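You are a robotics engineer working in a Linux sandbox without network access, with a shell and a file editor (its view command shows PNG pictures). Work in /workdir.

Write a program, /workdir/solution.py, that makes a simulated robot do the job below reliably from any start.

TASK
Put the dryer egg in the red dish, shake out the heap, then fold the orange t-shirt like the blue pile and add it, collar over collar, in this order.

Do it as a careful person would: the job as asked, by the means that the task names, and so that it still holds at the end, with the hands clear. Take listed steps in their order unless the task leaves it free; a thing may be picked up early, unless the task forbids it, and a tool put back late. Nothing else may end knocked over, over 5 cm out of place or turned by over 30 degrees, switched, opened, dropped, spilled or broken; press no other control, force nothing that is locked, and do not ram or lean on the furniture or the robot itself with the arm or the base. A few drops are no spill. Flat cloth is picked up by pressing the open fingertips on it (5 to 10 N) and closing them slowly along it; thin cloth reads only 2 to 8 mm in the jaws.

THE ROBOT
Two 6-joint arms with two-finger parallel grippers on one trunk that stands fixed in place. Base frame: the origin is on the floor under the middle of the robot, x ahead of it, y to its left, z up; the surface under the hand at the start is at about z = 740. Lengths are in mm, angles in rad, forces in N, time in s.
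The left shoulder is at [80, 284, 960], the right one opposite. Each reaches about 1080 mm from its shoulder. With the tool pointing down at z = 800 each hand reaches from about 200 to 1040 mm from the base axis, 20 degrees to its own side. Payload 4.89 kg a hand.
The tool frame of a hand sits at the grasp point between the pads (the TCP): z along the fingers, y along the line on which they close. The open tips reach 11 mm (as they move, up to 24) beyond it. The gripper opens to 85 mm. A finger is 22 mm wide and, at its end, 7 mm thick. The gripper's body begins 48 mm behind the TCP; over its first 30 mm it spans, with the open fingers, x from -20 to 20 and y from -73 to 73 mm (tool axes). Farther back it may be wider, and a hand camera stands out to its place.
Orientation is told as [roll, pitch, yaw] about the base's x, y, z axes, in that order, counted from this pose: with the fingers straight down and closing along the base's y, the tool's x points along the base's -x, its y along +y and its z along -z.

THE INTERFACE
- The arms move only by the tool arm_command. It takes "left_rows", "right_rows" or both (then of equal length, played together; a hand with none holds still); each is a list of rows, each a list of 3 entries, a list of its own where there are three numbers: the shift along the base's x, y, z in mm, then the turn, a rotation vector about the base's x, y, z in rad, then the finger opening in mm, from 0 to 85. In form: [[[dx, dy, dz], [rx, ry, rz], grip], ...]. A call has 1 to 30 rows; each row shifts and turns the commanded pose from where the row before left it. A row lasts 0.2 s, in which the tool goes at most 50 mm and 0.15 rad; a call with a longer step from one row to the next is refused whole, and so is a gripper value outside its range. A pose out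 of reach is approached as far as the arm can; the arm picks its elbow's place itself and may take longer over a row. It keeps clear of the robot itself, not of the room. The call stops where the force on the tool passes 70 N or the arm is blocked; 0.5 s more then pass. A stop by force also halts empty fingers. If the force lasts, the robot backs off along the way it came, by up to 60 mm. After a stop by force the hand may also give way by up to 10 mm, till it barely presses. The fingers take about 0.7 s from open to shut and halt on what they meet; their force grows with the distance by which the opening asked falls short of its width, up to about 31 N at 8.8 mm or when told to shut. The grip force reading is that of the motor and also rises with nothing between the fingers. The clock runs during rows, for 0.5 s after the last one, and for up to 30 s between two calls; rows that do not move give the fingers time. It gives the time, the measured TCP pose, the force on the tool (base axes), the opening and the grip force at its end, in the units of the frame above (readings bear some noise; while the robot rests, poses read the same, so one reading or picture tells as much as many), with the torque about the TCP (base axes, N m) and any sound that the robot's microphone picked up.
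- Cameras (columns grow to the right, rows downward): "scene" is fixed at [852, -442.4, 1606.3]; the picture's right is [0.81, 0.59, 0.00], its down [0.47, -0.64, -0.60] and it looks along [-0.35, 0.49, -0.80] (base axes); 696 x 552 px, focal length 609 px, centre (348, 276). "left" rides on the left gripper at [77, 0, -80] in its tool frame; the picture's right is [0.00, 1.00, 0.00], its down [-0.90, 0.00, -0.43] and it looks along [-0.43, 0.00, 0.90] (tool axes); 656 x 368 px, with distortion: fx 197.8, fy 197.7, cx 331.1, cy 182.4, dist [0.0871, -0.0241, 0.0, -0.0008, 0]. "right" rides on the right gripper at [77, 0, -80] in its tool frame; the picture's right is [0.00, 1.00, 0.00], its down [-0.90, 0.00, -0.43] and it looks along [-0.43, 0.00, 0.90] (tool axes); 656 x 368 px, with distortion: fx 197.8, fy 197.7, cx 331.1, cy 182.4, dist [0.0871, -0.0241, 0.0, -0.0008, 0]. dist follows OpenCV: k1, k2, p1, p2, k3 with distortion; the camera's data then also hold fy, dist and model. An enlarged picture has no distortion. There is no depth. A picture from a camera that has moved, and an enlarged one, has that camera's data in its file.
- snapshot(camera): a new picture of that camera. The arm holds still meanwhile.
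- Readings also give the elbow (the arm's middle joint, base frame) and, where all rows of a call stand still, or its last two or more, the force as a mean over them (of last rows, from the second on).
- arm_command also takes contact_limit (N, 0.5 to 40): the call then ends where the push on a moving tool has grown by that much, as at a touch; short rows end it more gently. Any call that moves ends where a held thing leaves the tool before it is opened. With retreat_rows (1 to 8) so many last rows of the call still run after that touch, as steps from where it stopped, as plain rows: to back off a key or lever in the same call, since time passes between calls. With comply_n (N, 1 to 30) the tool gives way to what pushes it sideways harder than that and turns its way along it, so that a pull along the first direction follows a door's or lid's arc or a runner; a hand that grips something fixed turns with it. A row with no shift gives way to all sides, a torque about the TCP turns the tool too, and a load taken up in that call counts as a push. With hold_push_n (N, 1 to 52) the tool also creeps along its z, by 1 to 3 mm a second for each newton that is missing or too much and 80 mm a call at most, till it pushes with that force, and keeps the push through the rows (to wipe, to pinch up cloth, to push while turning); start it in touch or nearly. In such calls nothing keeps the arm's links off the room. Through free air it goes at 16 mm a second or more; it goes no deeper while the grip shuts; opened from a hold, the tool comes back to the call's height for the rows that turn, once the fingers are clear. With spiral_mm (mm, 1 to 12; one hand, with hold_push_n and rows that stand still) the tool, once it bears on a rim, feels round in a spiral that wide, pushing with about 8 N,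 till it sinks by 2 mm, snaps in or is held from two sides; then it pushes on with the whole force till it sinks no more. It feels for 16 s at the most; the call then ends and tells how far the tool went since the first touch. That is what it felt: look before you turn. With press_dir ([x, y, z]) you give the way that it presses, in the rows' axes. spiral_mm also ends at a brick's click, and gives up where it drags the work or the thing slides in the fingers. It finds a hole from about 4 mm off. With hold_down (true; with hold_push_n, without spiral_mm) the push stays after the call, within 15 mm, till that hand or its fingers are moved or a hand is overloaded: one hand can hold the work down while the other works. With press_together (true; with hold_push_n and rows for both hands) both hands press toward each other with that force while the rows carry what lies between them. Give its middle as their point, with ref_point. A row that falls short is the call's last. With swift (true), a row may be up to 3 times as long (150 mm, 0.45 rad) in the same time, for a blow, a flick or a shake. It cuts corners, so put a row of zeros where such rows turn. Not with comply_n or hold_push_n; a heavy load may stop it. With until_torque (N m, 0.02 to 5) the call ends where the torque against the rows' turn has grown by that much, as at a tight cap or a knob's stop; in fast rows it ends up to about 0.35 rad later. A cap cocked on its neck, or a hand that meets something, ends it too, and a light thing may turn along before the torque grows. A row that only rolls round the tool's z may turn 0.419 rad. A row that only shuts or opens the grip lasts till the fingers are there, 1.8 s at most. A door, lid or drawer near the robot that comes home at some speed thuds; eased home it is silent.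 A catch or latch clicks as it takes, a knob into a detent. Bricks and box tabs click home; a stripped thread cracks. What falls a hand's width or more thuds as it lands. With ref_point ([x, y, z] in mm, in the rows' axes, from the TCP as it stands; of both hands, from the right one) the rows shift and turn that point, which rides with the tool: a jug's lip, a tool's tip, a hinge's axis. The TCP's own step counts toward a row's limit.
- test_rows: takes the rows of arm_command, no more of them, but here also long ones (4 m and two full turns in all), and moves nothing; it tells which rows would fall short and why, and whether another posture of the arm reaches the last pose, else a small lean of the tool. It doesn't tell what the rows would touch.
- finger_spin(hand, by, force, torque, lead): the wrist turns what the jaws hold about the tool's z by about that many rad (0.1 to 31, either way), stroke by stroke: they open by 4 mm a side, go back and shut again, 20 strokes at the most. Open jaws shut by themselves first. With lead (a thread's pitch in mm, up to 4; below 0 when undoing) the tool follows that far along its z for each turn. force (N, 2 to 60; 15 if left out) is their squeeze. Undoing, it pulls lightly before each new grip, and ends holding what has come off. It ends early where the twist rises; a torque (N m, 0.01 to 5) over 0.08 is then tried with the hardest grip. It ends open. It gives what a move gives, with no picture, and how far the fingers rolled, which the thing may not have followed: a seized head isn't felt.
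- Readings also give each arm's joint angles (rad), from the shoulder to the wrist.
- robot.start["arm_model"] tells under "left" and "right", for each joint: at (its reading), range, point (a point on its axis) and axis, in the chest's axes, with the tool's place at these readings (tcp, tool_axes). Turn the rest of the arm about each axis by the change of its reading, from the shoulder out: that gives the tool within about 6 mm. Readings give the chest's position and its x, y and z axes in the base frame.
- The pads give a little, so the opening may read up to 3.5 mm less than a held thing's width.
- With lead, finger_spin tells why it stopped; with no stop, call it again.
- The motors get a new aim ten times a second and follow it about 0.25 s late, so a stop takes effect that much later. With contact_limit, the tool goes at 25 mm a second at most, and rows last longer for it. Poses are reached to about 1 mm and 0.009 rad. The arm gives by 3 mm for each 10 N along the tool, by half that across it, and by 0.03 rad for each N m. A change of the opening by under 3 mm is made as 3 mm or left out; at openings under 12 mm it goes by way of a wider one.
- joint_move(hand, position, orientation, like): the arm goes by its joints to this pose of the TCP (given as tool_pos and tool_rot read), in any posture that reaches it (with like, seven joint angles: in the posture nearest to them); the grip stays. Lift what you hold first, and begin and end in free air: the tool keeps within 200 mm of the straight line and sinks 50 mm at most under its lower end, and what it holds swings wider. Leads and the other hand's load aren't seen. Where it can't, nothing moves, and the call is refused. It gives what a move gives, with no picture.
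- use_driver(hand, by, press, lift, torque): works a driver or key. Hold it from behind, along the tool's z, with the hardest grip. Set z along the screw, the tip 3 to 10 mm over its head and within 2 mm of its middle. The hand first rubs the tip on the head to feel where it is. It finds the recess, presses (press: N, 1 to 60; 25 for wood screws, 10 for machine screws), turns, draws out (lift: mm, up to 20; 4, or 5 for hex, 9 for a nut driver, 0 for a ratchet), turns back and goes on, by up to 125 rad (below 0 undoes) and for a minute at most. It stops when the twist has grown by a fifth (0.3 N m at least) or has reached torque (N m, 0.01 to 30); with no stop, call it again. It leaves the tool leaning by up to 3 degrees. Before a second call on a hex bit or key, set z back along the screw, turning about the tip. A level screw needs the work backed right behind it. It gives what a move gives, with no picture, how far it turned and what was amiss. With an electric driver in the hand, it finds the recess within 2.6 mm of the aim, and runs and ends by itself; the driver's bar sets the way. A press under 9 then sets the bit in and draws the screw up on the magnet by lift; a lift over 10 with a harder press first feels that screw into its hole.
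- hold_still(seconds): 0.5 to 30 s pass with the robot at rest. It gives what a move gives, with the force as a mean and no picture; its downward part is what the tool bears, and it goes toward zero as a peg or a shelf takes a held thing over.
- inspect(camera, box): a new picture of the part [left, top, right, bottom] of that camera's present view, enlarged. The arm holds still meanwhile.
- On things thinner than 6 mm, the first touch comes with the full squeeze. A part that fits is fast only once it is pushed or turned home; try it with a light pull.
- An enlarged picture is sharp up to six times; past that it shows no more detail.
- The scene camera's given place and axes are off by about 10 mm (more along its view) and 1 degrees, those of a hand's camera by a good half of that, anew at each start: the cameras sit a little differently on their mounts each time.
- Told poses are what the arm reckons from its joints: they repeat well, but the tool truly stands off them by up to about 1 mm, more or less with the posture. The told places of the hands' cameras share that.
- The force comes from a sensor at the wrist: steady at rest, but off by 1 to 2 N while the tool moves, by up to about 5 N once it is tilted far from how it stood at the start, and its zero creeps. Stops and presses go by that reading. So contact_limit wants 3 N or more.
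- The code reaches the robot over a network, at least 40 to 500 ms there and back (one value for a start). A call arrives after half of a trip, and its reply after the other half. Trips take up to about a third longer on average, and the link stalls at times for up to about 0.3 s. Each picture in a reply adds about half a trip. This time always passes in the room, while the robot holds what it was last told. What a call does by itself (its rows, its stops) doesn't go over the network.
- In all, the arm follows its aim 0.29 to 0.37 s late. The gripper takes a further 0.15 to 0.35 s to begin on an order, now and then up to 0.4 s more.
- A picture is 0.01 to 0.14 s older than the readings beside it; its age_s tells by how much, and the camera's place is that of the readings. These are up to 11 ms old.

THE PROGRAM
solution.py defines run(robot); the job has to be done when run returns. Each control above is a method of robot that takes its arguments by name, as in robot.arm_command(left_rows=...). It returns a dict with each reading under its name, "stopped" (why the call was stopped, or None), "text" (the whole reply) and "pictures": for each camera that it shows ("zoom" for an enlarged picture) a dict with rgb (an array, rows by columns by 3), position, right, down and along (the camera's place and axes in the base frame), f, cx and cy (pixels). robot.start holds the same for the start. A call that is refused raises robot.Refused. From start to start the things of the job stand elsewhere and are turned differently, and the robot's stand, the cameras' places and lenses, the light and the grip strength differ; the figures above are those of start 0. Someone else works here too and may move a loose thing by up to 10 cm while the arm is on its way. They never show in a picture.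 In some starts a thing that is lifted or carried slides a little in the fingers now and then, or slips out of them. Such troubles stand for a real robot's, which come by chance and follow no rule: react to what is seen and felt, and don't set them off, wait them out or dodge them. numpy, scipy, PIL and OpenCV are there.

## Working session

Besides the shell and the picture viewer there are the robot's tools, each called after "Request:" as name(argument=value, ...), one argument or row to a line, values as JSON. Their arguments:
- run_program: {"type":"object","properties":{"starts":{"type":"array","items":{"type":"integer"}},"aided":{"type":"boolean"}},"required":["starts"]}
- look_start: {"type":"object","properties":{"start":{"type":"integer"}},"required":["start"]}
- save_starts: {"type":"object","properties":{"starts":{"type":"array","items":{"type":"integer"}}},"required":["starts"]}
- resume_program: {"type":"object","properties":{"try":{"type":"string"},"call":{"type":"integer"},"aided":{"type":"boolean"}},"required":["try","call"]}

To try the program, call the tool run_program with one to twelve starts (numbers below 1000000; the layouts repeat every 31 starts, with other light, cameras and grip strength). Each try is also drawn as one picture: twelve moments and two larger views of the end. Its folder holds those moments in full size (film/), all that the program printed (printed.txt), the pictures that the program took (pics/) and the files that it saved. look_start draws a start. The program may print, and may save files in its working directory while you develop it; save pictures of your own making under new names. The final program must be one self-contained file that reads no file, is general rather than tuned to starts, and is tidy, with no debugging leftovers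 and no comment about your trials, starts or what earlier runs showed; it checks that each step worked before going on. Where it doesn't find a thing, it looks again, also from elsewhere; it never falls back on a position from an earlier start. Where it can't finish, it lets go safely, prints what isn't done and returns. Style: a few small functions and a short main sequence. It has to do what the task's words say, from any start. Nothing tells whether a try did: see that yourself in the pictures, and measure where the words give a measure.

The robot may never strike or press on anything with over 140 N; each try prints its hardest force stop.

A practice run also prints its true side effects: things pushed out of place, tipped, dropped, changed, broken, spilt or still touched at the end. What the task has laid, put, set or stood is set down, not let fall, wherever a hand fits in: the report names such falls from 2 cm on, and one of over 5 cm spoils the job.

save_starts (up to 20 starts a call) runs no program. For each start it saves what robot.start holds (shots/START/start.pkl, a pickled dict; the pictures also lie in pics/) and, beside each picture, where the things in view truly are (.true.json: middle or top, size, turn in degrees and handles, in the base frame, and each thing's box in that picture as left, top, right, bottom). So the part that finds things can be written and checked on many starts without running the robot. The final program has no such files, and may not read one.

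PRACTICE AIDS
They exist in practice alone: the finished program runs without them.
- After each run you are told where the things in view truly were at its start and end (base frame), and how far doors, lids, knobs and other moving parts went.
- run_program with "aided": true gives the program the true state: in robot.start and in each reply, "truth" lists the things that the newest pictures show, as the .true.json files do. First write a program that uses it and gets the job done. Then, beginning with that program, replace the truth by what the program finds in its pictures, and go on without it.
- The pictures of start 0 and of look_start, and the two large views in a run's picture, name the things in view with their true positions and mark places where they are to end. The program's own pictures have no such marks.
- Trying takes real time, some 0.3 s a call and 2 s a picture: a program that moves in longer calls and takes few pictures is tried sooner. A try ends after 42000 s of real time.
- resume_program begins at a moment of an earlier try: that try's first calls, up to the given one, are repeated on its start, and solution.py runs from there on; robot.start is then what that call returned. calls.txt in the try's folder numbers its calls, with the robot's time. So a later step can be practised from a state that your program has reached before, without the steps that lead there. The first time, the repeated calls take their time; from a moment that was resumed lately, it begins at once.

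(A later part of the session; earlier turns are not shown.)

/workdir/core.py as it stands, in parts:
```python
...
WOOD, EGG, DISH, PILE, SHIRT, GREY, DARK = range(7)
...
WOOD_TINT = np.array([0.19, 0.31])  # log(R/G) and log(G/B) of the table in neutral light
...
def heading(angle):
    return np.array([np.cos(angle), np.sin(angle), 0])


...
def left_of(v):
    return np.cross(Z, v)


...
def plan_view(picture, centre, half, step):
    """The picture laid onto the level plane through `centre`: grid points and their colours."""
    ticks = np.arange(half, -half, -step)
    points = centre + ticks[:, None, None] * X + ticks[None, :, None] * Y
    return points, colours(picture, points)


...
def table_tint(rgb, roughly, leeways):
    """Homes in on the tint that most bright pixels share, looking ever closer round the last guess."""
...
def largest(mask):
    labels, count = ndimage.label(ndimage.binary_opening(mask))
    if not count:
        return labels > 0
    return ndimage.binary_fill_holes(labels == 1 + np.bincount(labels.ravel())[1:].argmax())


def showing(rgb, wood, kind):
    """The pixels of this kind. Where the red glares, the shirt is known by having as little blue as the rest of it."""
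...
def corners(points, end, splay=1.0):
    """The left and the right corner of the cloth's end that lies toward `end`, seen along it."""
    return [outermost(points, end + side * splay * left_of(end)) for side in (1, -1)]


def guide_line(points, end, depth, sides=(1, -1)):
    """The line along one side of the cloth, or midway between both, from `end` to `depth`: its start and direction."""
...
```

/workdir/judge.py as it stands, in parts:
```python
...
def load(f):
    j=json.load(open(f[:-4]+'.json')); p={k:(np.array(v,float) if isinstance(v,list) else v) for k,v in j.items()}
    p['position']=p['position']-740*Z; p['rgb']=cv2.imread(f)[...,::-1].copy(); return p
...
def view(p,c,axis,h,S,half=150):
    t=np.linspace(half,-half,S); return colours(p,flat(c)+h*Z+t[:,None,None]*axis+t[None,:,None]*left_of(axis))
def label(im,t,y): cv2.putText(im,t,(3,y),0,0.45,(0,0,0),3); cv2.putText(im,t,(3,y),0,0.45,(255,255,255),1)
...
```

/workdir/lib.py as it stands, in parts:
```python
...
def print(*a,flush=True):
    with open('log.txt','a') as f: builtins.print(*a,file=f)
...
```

View /workdir/tmp/v.png

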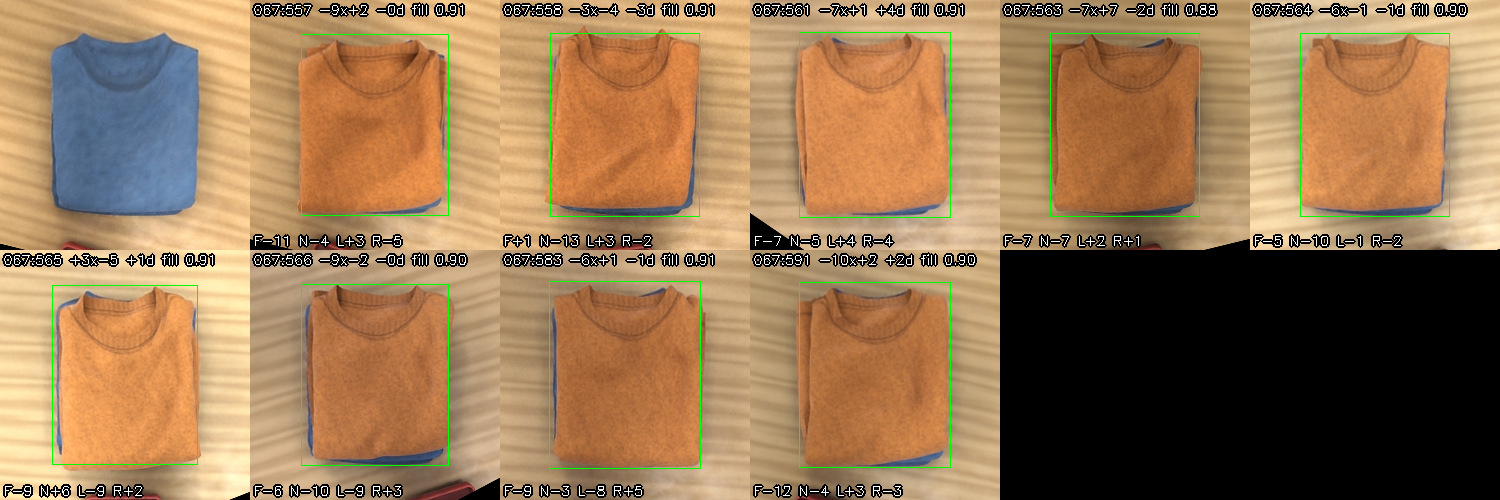

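Request:
run_program(
  starts=[590,592,593,594,595,596,597,598,599,600,601,621],
)

```text
start 590: the program ran to its end; ended at 344 s after 166 calls; force stops 0; side effects: child tee on the floor; picture: runs/068_start590/film.png
truly, at the start (base frame, mm): dryer egg middle [747.0, -166.0, 761.0], turned -124.0 degrees; egg dish top [890.0, -288.0, 745.0], turned -38.0 degrees; orange t-shirt middle [533.0, 276.0, 771.0], its own corners (two of the hem, then the upper outer ends) [[523.0, 244.0, 748.0], [544.0, 260.0, 741.0], [637.0, 271.0, 741.0], [437.0, 315.0, 742.0]], the middle of its top edge [545.0, 321.0, 742.0], 22% lying open; red dish middle [890.0, -288.0, 755.0], turned -38.0 degrees
truly, at the end (base frame, mm): dryer egg middle [887.0, -289.0, 766.0], turned -100.0 degrees; egg dish top [890.0, -288.0, 745.0], turned -38.0 degrees; orange t-shirt middle [263.0, 8.0, 42.0], its own corners (two of the hem, then the upper outer ends) [[233.0, -51.0, 23.0], [304.0, -47.0, 1.0], [227.0, 18.0, 47.0], [288.0, 17.0, 20.0]], the middle of its top edge [360.0, 4.0, 2.0], 22% lying open
fold_in_half: the shirt is not folded to the pile's size
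fold_in_half: out of reach
fold_in_half: the shirt is too short to be folded over
Not done: fold the t-shirt; add it to the pile

start 592: the program ran to its end; ended at 344 s after 144 calls; force stops 0; side effects: none; picture: runs/068_start592/film.png
truly, at the start (base frame, mm): dryer egg middle [341.0, -550.0, 761.0], turned 143.0 degrees; egg dish top [319.0, -754.0, 745.0], turned -91.0 degrees; orange t-shirt middle [510.0, -157.0, 771.0], its own corners (two of the hem, then the upper outer ends) [[482.0, -175.0, 748.0], [508.0, -176.0, 741.0], [586.0, -228.0, 741.0], [462.0, -66.0, 742.0]], the middle of its top edge [549.0, -131.0, 742.0], 21% lying open; folded blue t-shirt middle [551.0, -780.0, 771.0], turned -92.0 degrees; folded blue t-shirt middle [549.0, -779.0, 750.0], turned -95.0 degrees; red dish middle [319.0, -754.0, 755.0], turned -91.0 degrees
truly, at the end (base frame, mm): dryer egg middle [321.0, -750.0, 766.0], turned 120.0 degrees; egg dish top [319.0, -754.0, 745.0], turned -91.0 degrees; orange t-shirt middle [540.0, -785.0, 797.0], its own corners (two of the hem, then the upper outer ends) [[654.0, -758.0, 795.0], [633.0, -795.0, 793.0], [552.0, -752.0, 790.0], [560.0, -837.0, 795.0]], the middle of its top edge [643.0, -778.0, 795.0], 25% lying open; red dish middle [319.0, -754.0, 755.0], turned -91.0 degrees; folded blue t-shirt middle [551.0, -780.0, 771.0], turned -92.0 degrees; folded blue t-shirt middle [549.0, -779.0, 750.0], turned -95.0 degrees

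start 593: the program ran to its end; ended at 289 s after 148 calls; force stops 0; side effects: none; picture: runs/068_start593/film.png
truly, at the start (base frame, mm): dryer egg middle [304.0, -554.0, 761.0], turned 175.0 degrees; egg dish top [281.0, -708.0, 745.0], turned -93.0 degrees; orange t-shirt middle [483.0, -93.0, 770.0], its own corners (two of the hem, then the upper outer ends) [[451.0, -105.0, 748.0], [477.0, -112.0, 741.0], [542.0, -179.0, 741.0], [454.0, 6.0, 742.0]], the middle of its top edge [526.0, -76.0, 742.0], 22% lying open; red dish middle [281.0, -708.0, 755.0], turned -93.0 degrees
truly, at the end (base frame, mm): dryer egg middle [280.0, -703.0, 766.0], turned -150.0 degrees; egg dish top [281.0, -708.0, 745.0], turned -93.0 degrees; orange t-shirt middle [508.0, -724.0, 797.0], its own corners (two of the hem, then the upper outer ends) [[615.0, -720.0, 791.0], [593.0, -760.0, 792.0], [545.0, -666.0, 790.0], [503.0, -783.0, 797.0]], the middle of its top edge [606.0, -759.0, 786.0], 24% lying open; red dish middle [281.0, -708.0, 755.0], turned -93.0 degrees; folded blue t-shirt middle [521.0, -727.0, 771.0], turned -109.0 degrees; folded blue t-shirt middle [519.0, -721.0, 750.0], turned -112.0 degrees

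start 594: the program ran to its end; ended at 289 s after 146 calls; force stops 0; side effects: none; picture: runs/068_start594/film.png
truly, at the start (base frame, mm): dryer egg middle [609.0, -81.0, 761.0], turned 166.0 degrees; egg dish top [583.0, -245.0, 745.0], turned -79.0 degrees; orange t-shirt middle [683.0, 395.0, 771.0], its own corners (two of the hem, then the upper outer ends) [[654.0, 378.0, 748.0], [680.0, 376.0, 741.0], [755.0, 319.0, 741.0], [640.0, 489.0, 742.0]], the middle of its top edge [724.0, 419.0, 742.0], 21% lying open; red dish middle [583.0, -245.0, 755.0], turned -79.0 degrees; folded blue t-shirt middle [797.0, -241.0, 771.0], turned -90.0 degrees; folded blue t-shirt middle [795.0, -239.0, 750.0], turned -92.0 degrees
truly, at the end (base frame, mm): dryer egg middle [584.0, -243.0, 766.0], turned 137.0 degrees; egg dish top [583.0, -245.0, 745.0], turned -79.0 degrees; orange t-shirt middle [787.0, -246.0, 796.0], its own corners (two of the hem, then the upper outer ends) [[879.0, -228.0, 791.0], [867.0, -255.0, 792.0], [833.0, -189.0, 790.0], [813.0, -301.0, 796.0]], the middle of its top edge [892.0, -240.0, 785.0], 24% lying open

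start 595: the program ran to its end; ended at 266 s after 138 calls; force stops 0; side effects: none; picture: runs/068_start595/film.png
truly, at the start (base frame, mm): dryer egg middle [611.0, -150.0, 761.0], turned -177.0 degrees; egg dish top [585.0, -338.0, 745.0], turned -80.0 degrees; orange t-shirt middle [802.0, 353.0, 770.0], its own corners (two of the hem, then the upper outer ends) [[768.0, 348.0, 748.0], [792.0, 336.0, 741.0], [842.0, 257.0, 741.0], [794.0, 456.0, 742.0]], the middle of its top edge [848.0, 361.0, 742.0], 21% lying open; folded blue t-shirt middle [819.0, -314.0, 771.0], turned -101.0 degrees; folded blue t-shirt middle [818.0, -314.0, 750.0], turned -103.0 degrees; red dish middle [585.0, -338.0, 755.0], turned -80.0 degrees
truly, at the end (base frame, mm): dryer egg middle [585.0, -337.0, 766.0], turned -133.0 degrees; egg dish top [585.0, -338.0, 745.0], turned -80.0 degrees; orange t-shirt middle [807.0, -313.0, 797.0], its own corners (two of the hem, then the upper outer ends) [[909.0, -310.0, 790.0], [892.0, -341.0, 793.0], [830.0, -271.0, 789.0], [805.0, -340.0, 795.0]], the middle of its top edge [906.0, -330.0, 788.0], 24% lying open

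start 596: the program ran to its end; ended at 408 s after 184 calls; force stops 0; side effects: none; picture: runs/068_start596/film.png
truly, at the start (base frame, mm): dryer egg middle [480.0, 7.0, 761.0], turned 177.0 degrees; egg dish top [435.0, -191.0, 745.0], turned -89.0 degrees; orange t-shirt middle [646.0, 492.0, 770.0], its own corners (two of the hem, then the upper outer ends) [[613.0, 484.0, 748.0], [638.0, 475.0, 741.0], [696.0, 401.0, 741.0], [628.0, 594.0, 742.0]], the middle of its top edge [691.0, 505.0, 742.0], 21% lying open; folded blue t-shirt middle [644.0, -194.0, 771.0], turned -90.0 degrees; folded blue t-shirt middle [642.0, -192.0, 750.0], turned -93.0 degrees; red dish middle [435.0, -191.0, 755.0], turned -89.0 degrees
truly, at the end (base frame, mm): dryer egg middle [430.0, -190.0, 766.0], turned -140.0 degrees; egg dish top [435.0, -191.0, 745.0], turned -89.0 degrees; orange t-shirt middle [632.0, -188.0, 796.0], its own corners (two of the hem, then the upper outer ends) [[725.0, -162.0, 789.0], [711.0, -217.0, 789.0], [657.0, -136.0, 790.0], [679.0, -124.0, 790.0]], the middle of its top edge [732.0, -193.0, 783.0], 24% lying open
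spread: the collar is pleated or tucked under

start 597: the program ran to its end; ended at 281 s after 142 calls; force stops 0; side effects: none; picture: runs/068_start597/film.png
truly, at the start (base frame, mm): dryer egg middle [589.0, -144.0, 761.0], turned -167.0 degrees; egg dish top [600.0, -318.0, 745.0], turned -91.0 degrees; orange t-shirt middle [712.0, 365.0, 771.0], its own corners (two of the hem, then the upper outer ends) [[682.0, 350.0, 748.0], [708.0, 347.0, 741.0], [781.0, 287.0, 741.0], [673.0, 461.0, 742.0]], the middle of its top edge [753.0, 388.0, 742.0], 22% lying open; folded blue t-shirt middle [822.0, -296.0, 771.0], turned -109.0 degrees; red dish middle [600.0, -318.0, 755.0], turned -91.0 degrees; folded blue t-shirt middle [820.0, -291.0, 750.0], turned -111.0 degrees
truly, at the end (base frame, mm): dryer egg middle [602.0, -316.0, 766.0], turned -142.0 degrees; egg dish top [600.0, -318.0, 745.0], turned -91.0 degrees; orange t-shirt middle [816.0, -296.0, 795.0], its own corners (two of the hem, then the upper outer ends) [[929.0, -304.0, 791.0], [897.0, -335.0, 790.0], [877.0, -259.0, 790.0], [808.0, -347.0, 794.0]], the middle of its top edge [906.0, -333.0, 789.0], 24% lying open

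start 598: the program ran to its end; ended at 323 s after 175 calls; force stops 0; side effects: child tee on the floor; picture: runs/068_start598/film.png
truly, at the start (base frame, mm): dryer egg middle [553.0, -192.0, 761.0], turned 171.0 degrees; egg dish top [540.0, -390.0, 745.0], turned -98.0 degrees; orange t-shirt middle [675.0, 221.0, 770.0], its own corners (two of the hem, then the upper outer ends) [[642.0, 215.0, 748.0], [666.0, 204.0, 741.0], [720.0, 128.0, 741.0], [662.0, 324.0, 742.0]], the middle of its top edge [720.0, 232.0, 742.0], 22% lying open; red dish middle [540.0, -390.0, 755.0], turned -98.0 degrees; folded blue t-shirt middle [749.0, -407.0, 771.0], turned -93.0 degrees; folded blue t-shirt middle [748.0, -407.0, 750.0], turned -96.0 degrees
truly, at the end (base frame, mm): dryer egg middle [528.0, -387.0, 766.0], turned -157.0 degrees; egg dish top [540.0, -390.0, 745.0], turned -98.0 degrees; orange t-shirt middle [416.0, -41.0, 24.0], its own corners (two of the hem, then the upper outer ends) [[291.0, -48.0, 30.0], [321.0, -72.0, 2.0], [380.0, -84.0, 1.0], [429.0, -70.0, 1.0]], the middle of its top edge [472.0, -17.0, 2.0], 22% lying open; red dish middle [540.0, -390.0, 755.0], turned -98.0 degrees
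fold_in_half: stopped in row 4 (left hand): the held thing left the tool; the commanded pose is now the measured one
fold_in_half: the fingers got no cloth
fold_in_half: the orange t-shirt was not found
Not done: fold the t-shirt; add it to the pile

start 599: the program ran to its end; ended at 272 s after 139 calls; force stops 0; side effects: none; picture: runs/068_start599/film.png
truly, at the start (base frame, mm): dryer egg middle [485.0, -125.0, 761.0], turned 151.0 degrees; egg dish top [507.0, -287.0, 745.0], turned -87.0 degrees; orange t-shirt middle [612.0, 286.0, 771.0], its own corners (two of the hem, then the upper outer ends) [[580.0, 276.0, 748.0], [605.0, 268.0, 741.0], [667.0, 198.0, 741.0], [588.0, 387.0, 742.0]], the middle of its top edge [656.0, 302.0, 742.0], 21% lying open; red dish middle [507.0, -287.0, 755.0], turned -87.0 degrees; folded blue t-shirt middle [723.0, -285.0, 771.0], turned -83.0 degrees; folded blue t-shirt middle [724.0, -278.0, 750.0], turned -86.0 degrees
truly, at the end (base frame, mm): dryer egg middle [510.0, -284.0, 766.0], turned 130.0 degrees; egg dish top [507.0, -287.0, 745.0], turned -87.0 degrees; orange t-shirt middle [708.0, -290.0, 795.0], its own corners (two of the hem, then the upper outer ends) [[803.0, -259.0, 791.0], [808.0, -298.0, 794.0], [705.0, -224.0, 791.0], [714.0, -314.0, 794.0]], the middle of its top edge [812.0, -281.0, 789.0], 25% lying open

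start 600: the program ran to its end; ended at 344 s after 178 calls; force stops 0; side effects: none; picture: runs/068_start600/film.png
truly, at the start (base frame, mm): dryer egg middle [419.0, -83.0, 761.0], turned 163.0 degrees; egg dish top [442.0, -302.0, 745.0], turned -77.0 degrees; orange t-shirt middle [575.0, 263.0, 770.0], its own corners (two of the hem, then the upper outer ends) [[542.0, 265.0, 748.0], [562.0, 249.0, 741.0], [594.0, 161.0, 741.0], [591.0, 365.0, 742.0]], the middle of its top edge [622.0, 261.0, 742.0], 21% lying open; folded blue t-shirt middle [667.0, -305.0, 771.0], turned -78.0 degrees; red dish middle [442.0, -302.0, 755.0], turned -77.0 degrees; folded blue t-shirt middle [666.0, -296.0, 750.0], turned -81.0 degrees
truly, at the end (base frame, mm): dryer egg middle [444.0, -300.0, 766.0], turned 139.0 degrees; egg dish top [442.0, -302.0, 745.0], turned -77.0 degrees; orange t-shirt middle [654.0, -310.0, 795.0], its own corners (two of the hem, then the upper outer ends) [[749.0, -276.0, 797.0], [734.0, -317.0, 790.0], [647.0, -357.0, 791.0], [647.0, -268.0, 798.0]], the middle of its top edge [754.0, -276.0, 801.0], 26% lying open; red dish middle [442.0, -302.0, 755.0], turned -77.0 degrees
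spread: the collar is pleated or tucked under

start 601: the program ran to its end; ended at 308 s after 143 calls; force stops 0; side effects: none; picture: runs/068_start601/film.png
truly, at the start (base frame, mm): dryer egg middle [414.0, -89.0, 761.0], turned 178.0 degrees; egg dish top [431.0, -332.0, 745.0], turned -74.0 degrees; orange t-shirt middle [550.0, 349.0, 770.0], its own corners (two of the hem, then the upper outer ends) [[516.0, 344.0, 748.0], [540.0, 332.0, 741.0], [591.0, 254.0, 741.0], [541.0, 452.0, 742.0]], the middle of its top edge [596.0, 358.0, 742.0], 21% lying open; folded blue t-shirt middle [668.0, -313.0, 771.0], turned -91.0 degrees; red dish middle [431.0, -332.0, 755.0], turned -74.0 degrees; folded blue t-shirt middle [666.0, -312.0, 750.0], turned -94.0 degrees
truly, at the end (base frame, mm): dryer egg middle [435.0, -330.0, 766.0], turned 145.0 degrees; egg dish top [431.0, -332.0, 745.0], turned -74.0 degrees; orange t-shirt middle [659.0, -313.0, 795.0], its own corners (two of the hem, then the upper outer ends) [[759.0, -296.0, 794.0], [750.0, -336.0, 789.0], [665.0, -283.0, 795.0], [662.0, -353.0, 793.0]], the middle of its top edge [764.0, -321.0, 786.0], 24% lying open; red dish middle [431.0, -332.0, 755.0], turned -74.0 degrees

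start 621: the program ran to its end; ended at 287 s after 139 calls; force stops 0; side effects: none; picture: runs/068_start621/film.png
truly, at the start (base frame, mm): dryer egg middle [747.0, -166.0, 761.0], turned -124.0 degrees; egg dish top [890.0, -288.0, 745.0], turned -38.0 degrees; orange t-shirt middle [533.0, 276.0, 771.0], its own corners (two of the hem, then the upper outer ends) [[523.0, 244.0, 748.0], [544.0, 260.0, 741.0], [637.0, 271.0, 741.0], [437.0, 315.0, 742.0]], the middle of its top edge [545.0, 321.0, 742.0], 22% lying open
truly, at the end (base frame, mm): dryer egg middle [889.0, -289.0, 766.0], turned -93.0 degrees; egg dish top [890.0, -288.0, 745.0], turned -38.0 degrees; orange t-shirt middle [1064.0, -151.0, 796.0], its own corners (two of the hem, then the upper outer ends) [[1113.0, -80.0, 793.0], [1144.0, -148.0, 788.0], [1041.0, -81.0, 791.0], [1123.0, -181.0, 811.0]], the middle of its top edge [1143.0, -114.0, 783.0], 25% lying open
```

```bash
cd /workdir && cmp core.py solution.py && cat > tmp/lastviews.py <<'E'
import sys,glob; sys.path.insert(0,'/workdir')
from judge import *
rows=[]
for spec in sys.argv[1:]:
    name,n,deg,x,y=spec.split(','); r='runs/'+name
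    F=[f for f in sorted(glob.glob(r+'/pics/*.png')) if 'left' not in f]; k=[i for i,f in enumerate(F) if f.endswith('_right.png') and i>8]
    print(name,[f.split('/')[-1][:-4] for f in F[-22:]])
    F=[f for f in F if int(f.split('/')[-1][:3])>=int(n)][:5]; L=[]
    for f in F:
        im=view(load(f),np.array([float(x),float(y),0]),heading(np.radians(float(deg))),6,300,330); label(im,name[-3:]+' '+f.split('/')[-1][:-4],14); L.append(im)
    while len(L)<5: L.append(L[0]*0)
    rows.append(np.hstack(L))
cv2.imwrite('tmp/v.png',np.vstack(rows)[...,::-1])
E
python tmp/lastviews.py 068_start590,135,45,560,220 068_start598,135,0,650,0; for s in 590 598; do echo; sed -n '105,150p' runs/068_start$s/calls.txt | awk '{printf "%s:%s:%s ",$1,$2,substr($4,1,3)}'; done
```

```text
068_start590 ['040_zoom', '042_zoom', '045_zoom', '047_zoom', '050_zoom', '052_zoom', '055_zoom', '070_zoom', '087_zoom', '103_zoom', '114_zoom', '116_zoom', '135_zoom', '137_zoom', '139_zoom', '157_zoom', '159_zoom', '167_right', '173_zoom', '180_zoom', '194_zoom', '197_zoom']
068_start598 ['065_zoom', '084_zoom', '086_zoom', '098_zoom', '108_zoom', '111_zoom', '124_zoom', '126_zoom', '128_zoom', '141_zoom', '143_zoom', '157_zoom', '159_zoom', '178_zoom', '182_right', '185_right', '188_right', '191_right', '194_right', '198_right', '201_right', '204_right']

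105:223.9:arm 106:224.3:ins 107:226.2:arm 108:226.6:ins 109:228.6:arm 110:229.0:ins 111:234.5:arm 112:237.1:arm 113:238.6:arm 114:239.9:arm 115:241.2:arm 116:243.3:arm 117:245.3:arm 118:246.8:arm 119:249.6:arm 120:253.2:arm 121:255.8:arm 122:257.7:arm 123:260.8:arm 124:264.8:arm 125:265.2:ins 126:267.1:arm 127:267.6:ins 128:271.1:arm 129:272.8:arm 130:274.6:arm 131:277.6:arm 132:279.9:arm 133:282.6:arm 134:283.1:sna 135:285.6:arm 136:287.5:arm 137:289.4:arm 138:291.0:arm 139:294.2:arm 140:294.6:ins 141:296.7:arm 142:298.2:arm 143:299.6:arm 144:301.1:arm 145:303.2:arm 146:303.6:ins 147:307.4:arm 148:309.1:arm 149:310.6:arm 150:311.9:arm 
105:212.1:arm 106:213.1:arm 107:214.9:arm 108:217.6:arm 109:219.7:arm 110:221.3:arm 111:222.5:arm 112:226.3:arm 113:226.5:ins 114:228.0:arm 115:228.3:ins 116:232.2:arm 117:233.6:arm 118:234.8:arm 119:240.7:arm 120:242.2:arm 121:243.2:arm 122:244.8:arm 123:246.1:arm 124:248.1:arm 125:249.4:arm 126:253.0:arm 127:253.2:ins 128:255.2:arm 129:255.4:ins 130:259.4:arm 131:260.9:arm 132:262.1:arm 133:267.9:arm 134:269.6:arm 135:270.8:arm 136:272.7:arm 137:274.3:arm 138:275.5:arm 139:277.3:arm 140:278.5:arm 141:280.4:arm 142:281.6:arm 143:283.2:arm 144:284.5:arm 145:288.1:arm 146:288.3:ins 147:292.1:arm 148:292.3:sna 149:292.8:sna 150:294.8:arm 
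```

View /workdir/tmp/v.png

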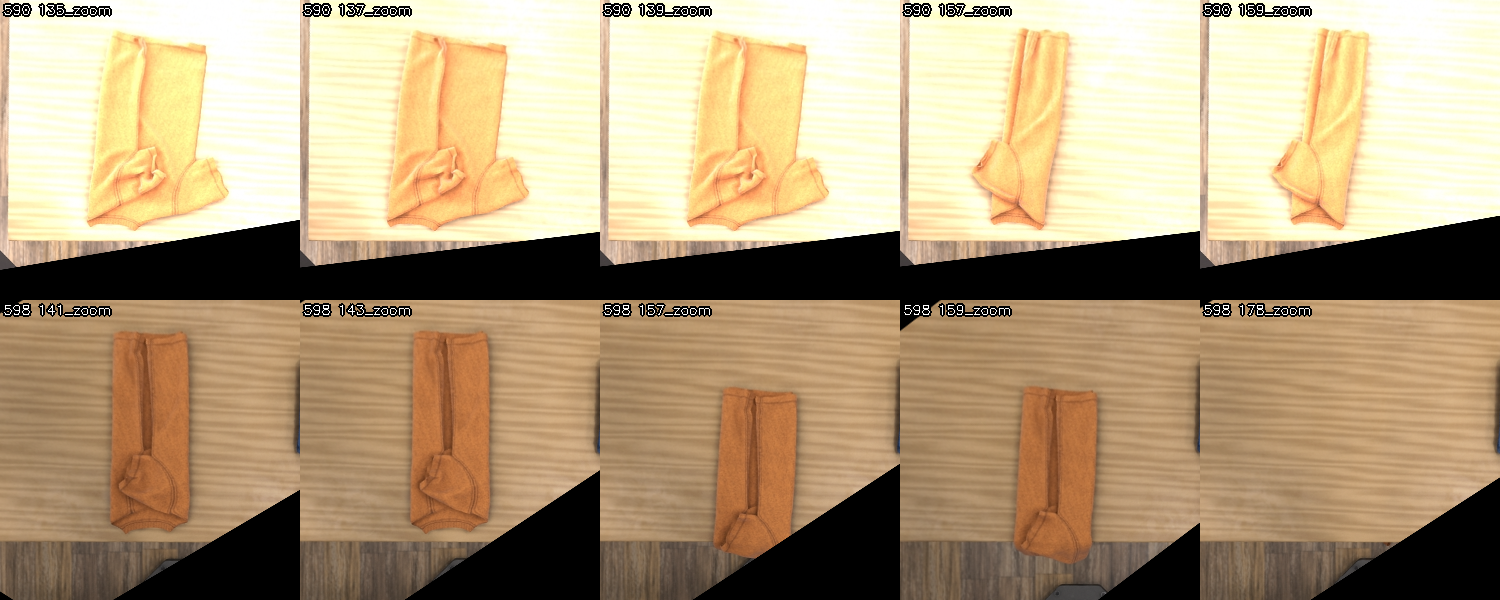

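```bash
cd /workdir && cat tmp/driver_side.py; echo ----; cat tmp/driver_full.py; echo ----; cat dev.py | head -70; sed -n '/^def rectangle/,/^def fit_table/p' core.py
```

```text
import sys,os,pickle,traceback,inspect; sys.path.insert(0,'/workdir')
import dev
from dev import log
from core import *
import core
SUBS=[]
def run(robot):
    S=int(os.getcwd().split('start')[-1]); spy=dev.Spy(robot); spy.start=dict(robot.start,**robot.hold_still(seconds=0.5)); c=Cell(spy)
    d=pickle.load(open(f'/workdir/tmp/draw_{S}.pkl','rb')); c.mount,c.wood,c.fold_size=d['mount'],d['wood'],d['size']
    find=c.find; c.find=lambda *a: d['cloth']
    src=inspect.getsource(core.draw_onto)
    for a,b in SUBS:
        assert a in src; src=src.replace(a,b)
    exec(src,core.__dict__); log(SUBS)
    def move(*steps,**o):
        c.reach({'left':pose((400,100,250),-0.5,0,0.3,85)},{'left':pose((390,-160,70),-0.4,0,0.7,85)})
        for i,s in enumerate(steps):
            if i in (2,3):
                a,b=c.aim['right'],within_reach(s)['right']
                for t in ((0.8,) if i==2 else (1/3,2/3)):
                    c.reach({'right':a+t*(b-a)},**o); spy.inspect(camera='left',box=[230,100,430,230])
            c.reach(within_reach(s),**o)
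            if i in (2,3,4): spy.inspect(camera='left',box=[230,100,430,230])
        c.reach({'left':pose((400,100,250),-0.5,0,0.3,85)})
    c.move=move
    core.draw_onto(c,d['centre'],d['axis'])
    c.find=find; c.places[SHIRT]=d['centre']; c.pile=d['centre'],d['axis']; c.persist(check_pile,1)
    p=c.photograph(d['centre']+45*Z,400); t=np.linspace(150,-150,400)
    im=colours(p,d['centre']+48*Z+t[:,None,None]*d['axis']+t[None,:,None]*left_of(d['axis']))[...,::-1].copy()
    w,l=d['size'][1]/1.5,d['size'][0]/1.5; cv2.rectangle(im,(int(200-w),int(200-l)),(int(200+w),int(200+l)),(0,255,0),1); cv2.imwrite('end.png',im)
----
import sys,os,pickle,traceback; sys.path.insert(0,'/workdir')
import dev
from dev import log
from core import *
import core
_hd=core.hem_drift
def hem_drift(cell,expected,axis):
    d=_hd(cell,expected,axis); log('DRIFT along %.0f left %.0f'%(d@axis,d@left_of(axis))); return d
core.hem_drift=hem_drift
def run(robot):
    S=int(os.getcwd().split('start')[-1]); spy=dev.Spy(robot); c=Cell(spy)
    for _,steps in core.JOB:
        for f in steps:
            if not c.persist(getattr(core,f.__name__),tries=2):
                log('FAILED',f.__name__); spy.snapshot(camera='scene'); c.photograph(c.spot(230,4),700); return
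            if f is spread: dev.keep(c,'flat')
            if f is fold_right_side: dev.keep(c,'strip')
            if f is fold_in_half: dev.relief(c,flat(c.places[SHIRT])+15*Z,'bundle'); dev.keep(c,'bundle')
            if f is add_to_pile:
                ce,ax=c.pile; pickle.dump((ce,ax,c.fold_size),open('pile.pkl','wb')); dev.relief(c,ce+55*Z,'end')
    c.park()
----
"""Logging wrapper for practice runs."""
import sys,os,time,builtins,pickle,inspect as _i
import numpy as np, cv2, core
np.set_printoptions(precision=1,suppress=True,linewidth=200)
def log(*a):
    with open('log.txt','a') as f: builtins.print(*a,file=f)
SKIP=('go','run','<module>','move','reach','persist','<lambda>','g','plan_view')
def stack(): return [x.function for x in _i.stack(0)[1:12] if x.function not in SKIP and os.path.basename(x.filename) in('core.py','solution.py')]
class Spy:
    def __init__(s,robot):
        s.r=robot; s.start=robot.start; s.Refused=robot.Refused; s.t0=time.time(); s.T={}; s.n=0; s.note(robot.start); s.cell=None
    def note(s,r):
        seen=set()
        for t in r.get('truth',[]):
            if t['name'] not in seen: s.T[t['name']]=t; seen.add(t['name'])
    def __getattr__(s,k):
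        f=getattr(s.r,k)
        def g(**kw):
            r=f(**kw); s.note(r); s.n+=1
            who='<'.join(stack())
            if k=='arm_command':
                notes=[l for l in r['text'].split('\n') if not l.startswith(('left_','right_','clock','chest')) and 'joints allow' not in l and l!=r['stopped']]
                log(f"{s.n} [{r.get('clock')}|{time.time()-s.t0:.0f}] {who}",*[f"{h[0].upper()}{np.round(r[h+'_tool_pos']).astype(int)} r{np.round(r[h+'_tool_rot'],2).tolist()} w{r[h+'_gripper_width']} F{np.array(r[h+'_force'])}" for h in('left','right') if h+'_rows' in kw],r['stopped'] or '',*notes)
            elif 'truth' in r and 'orange t-shirt' in s.T and k=='inspect' and 'calibrate' not in who and 'egg' not in who:
                t=s.T['orange t-shirt']; log(s.n,'   shirt',{k:(np.array(v).astype(int).tolist() if isinstance(v,list) else v) for k,v in t.items() if k not in('name','box')})
            return r
        return g
_pv=core.plan_view; count=[0]
def plan_view(picture,centre,half,step):
    pts,rgb=_pv(picture,centre,half,step); count[0]+=1
    fr=[x for x in _i.stack(0)[1:6]]; who=[x for x in stack() if x!='find']; kind=next((x.frame.f_locals['kind'] for x in fr if x.function=='find'),0)
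    name=f'top_{count[0]:02d}_{who[0] if who else "end"}_{kind}'
    pickle.dump((pts[0,0],step,rgb),open(name+'.pkl','wb')); return pts,rgb
core.plan_view=plan_view
def relief(c,target,tag):
    """three views for an offline height map"""
    side=core.left_of(core.unit(core.flat(target-core.SHOULDER['right'])))
    P=[c.photograph(target+a*side,380) for a in(-75,75,0)]
    pickle.dump((target,P),open(f'relief_{tag}.pkl','wb'))
def keep(c,tag):
    d={k:v for k,v in c.__dict__.items() if k not in('robot','state','lookouts')}
    pickle.dump(d,open(f'cell_{tag}.pkl','wb')); log('KEPT',tag,'after call',c.robot.n)
def restore(c,f):
    d=pickle.load(open(f,'rb')); c.__dict__.update(d)
def rectangle(points, roughly):
    """Centre, axis nearest to `roughly`, and (length, width) of the least box round the points."""
    centre, _, degrees = cv2.minAreaRect(points[:, :2].astype(np.float32))
    axis = max((heading(np.radians(degrees + 90 * k)) for k in range(4)), key=lambda v: v @ roughly)
    return np.array([*centre, 0]), axis, (np.ptp(points @ axis), np.ptp(points @ left_of(axis)))


def folded_outline(points):
    """Like rectangle, for a folded shirt: the axis points to the end that the neck notches."""
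    centre, axis, size = rectangle(points, X)
    if size[0] < size[1]:
        axis, size = left_of(axis), size[::-1]
    return centre, min(axis, -axis, key=lambda end: (edge(points, centre, end) - centre) @ end), np.array(size)


def edge(points, through, outward, band=10):
    """Where the line from `through` along `outward` leaves the points."""
    near = points[np.abs((points - through) @ left_of(outward)) < band]
    if not len(near):
        raise Trouble("the cloth is not where its edge should be")
    return through + outward * np.percentile((near - through) @ outward, 99.5)


def outermost(points, direction):
    return flat(points[np.argsort(points @ direction)[-4:]].mean(0))


def corners(points, end, splay=1.0):
    """The left and the right corner of the cloth's end that lies toward `end`, seen along it."""
    return [outermost(points, end + side * splay * left_of(end)) for side in (1, -1)]


def guide_line(points, end, depth, sides=(1, -1)):
    """The line along one side of the cloth, or midway between both, from `end` to `depth`: its start and direction."""
    start = np.mean(corners(points, end), 0)
    marks = [np.mean([edge(points, start - d * end, side * left_of(end)) for side in sides], 0)
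             for d in np.linspace(40, depth, 6)]
    axis = unit(np.mean(marks[:3], 0) - np.mean(marks[3:], 0))
    middle = np.mean(marks, 0)
    return middle + ((start - middle) @ axis) * axis, axis


def longest(points, roughly):
    """The direction of the longest line through the points."""
    hull = cv2.convexHull(points[:, :2].astype(np.float32))[:, 0]
    a, b = np.unravel_index(cdist(hull, hull).argmax(), (len(hull), len(hull)))
    line = unit(np.append(hull[a] - hull[b], 0))
    return line if line @ roughly > 0 else -line


def loose_end(points, outward, depth, toward):
    """Where to take the end of the cloth that sticks out along `outward`, near its side that lies `toward`."""
    end = flat(points[points @ outward > (points @ outward).max() - depth])
    across = left_of(outward) * np.sign(left_of(outward) @ toward)
    low, high = np.percentile(end @ across, (2, 98))
    middle = end.mean(0)
    middle += across * (max((low + high) / 2, high - 22) - middle @ across)
    return edge(end, middle, outward, 12) - 14 * outward


def fit_table(points, votes):
```

```bash
cd /workdir && cat > tmp/m590.py <<'E'
import sys,glob; sys.path.insert(0,'/workdir')
from judge import *
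r='runs/068_start590'; w=table_tint(plan_view(load(r+'/pics/003_right.png'),750*X,1100,5)[1],WOOD_TINT,np.geomspace(.25,.04,8)); ah=heading(np.pi/4); L=[]; c0=np.array([560,220,4.]); S=360
for n in('114','116','139','173','180','194'):
    p=load(r+f'/pics/{n}_zoom.png'); c=p['position']+p['along']*(4-p['position'][2])/p['along'][2]; G,rgb=plan_view(p,c,420,1.5)
    m=largest(ndimage.binary_closing(showing(rgb,w,SHIRT),iterations=2)); im=view(p,c0,ah,4,S,330)
    px=lambda q:(int(S/2-(q-c0)@left_of(ah)*S/660),int(S/2-(q-c0)@ah*S/660))
    for q in G[m&~ndimage.binary_erosion(m)]: cv2.circle(im,px(q),0,(0,0,255),1)
    if n in('114',):
        hem,axis=guide_line(G[m],ah,200)
        for q in(hem,*corners(G[m],-axis,.17)): cv2.circle(im,px(q),4,(255,0,0),-1)
    label(im,n,14); L.append(im)
cv2.imwrite('tmp/v.png',np.vstack([np.hstack(L[:3]),np.hstack(L[3:])])[...,::-1])
E
python tmp/m590.py
```

```text
(no output)
```

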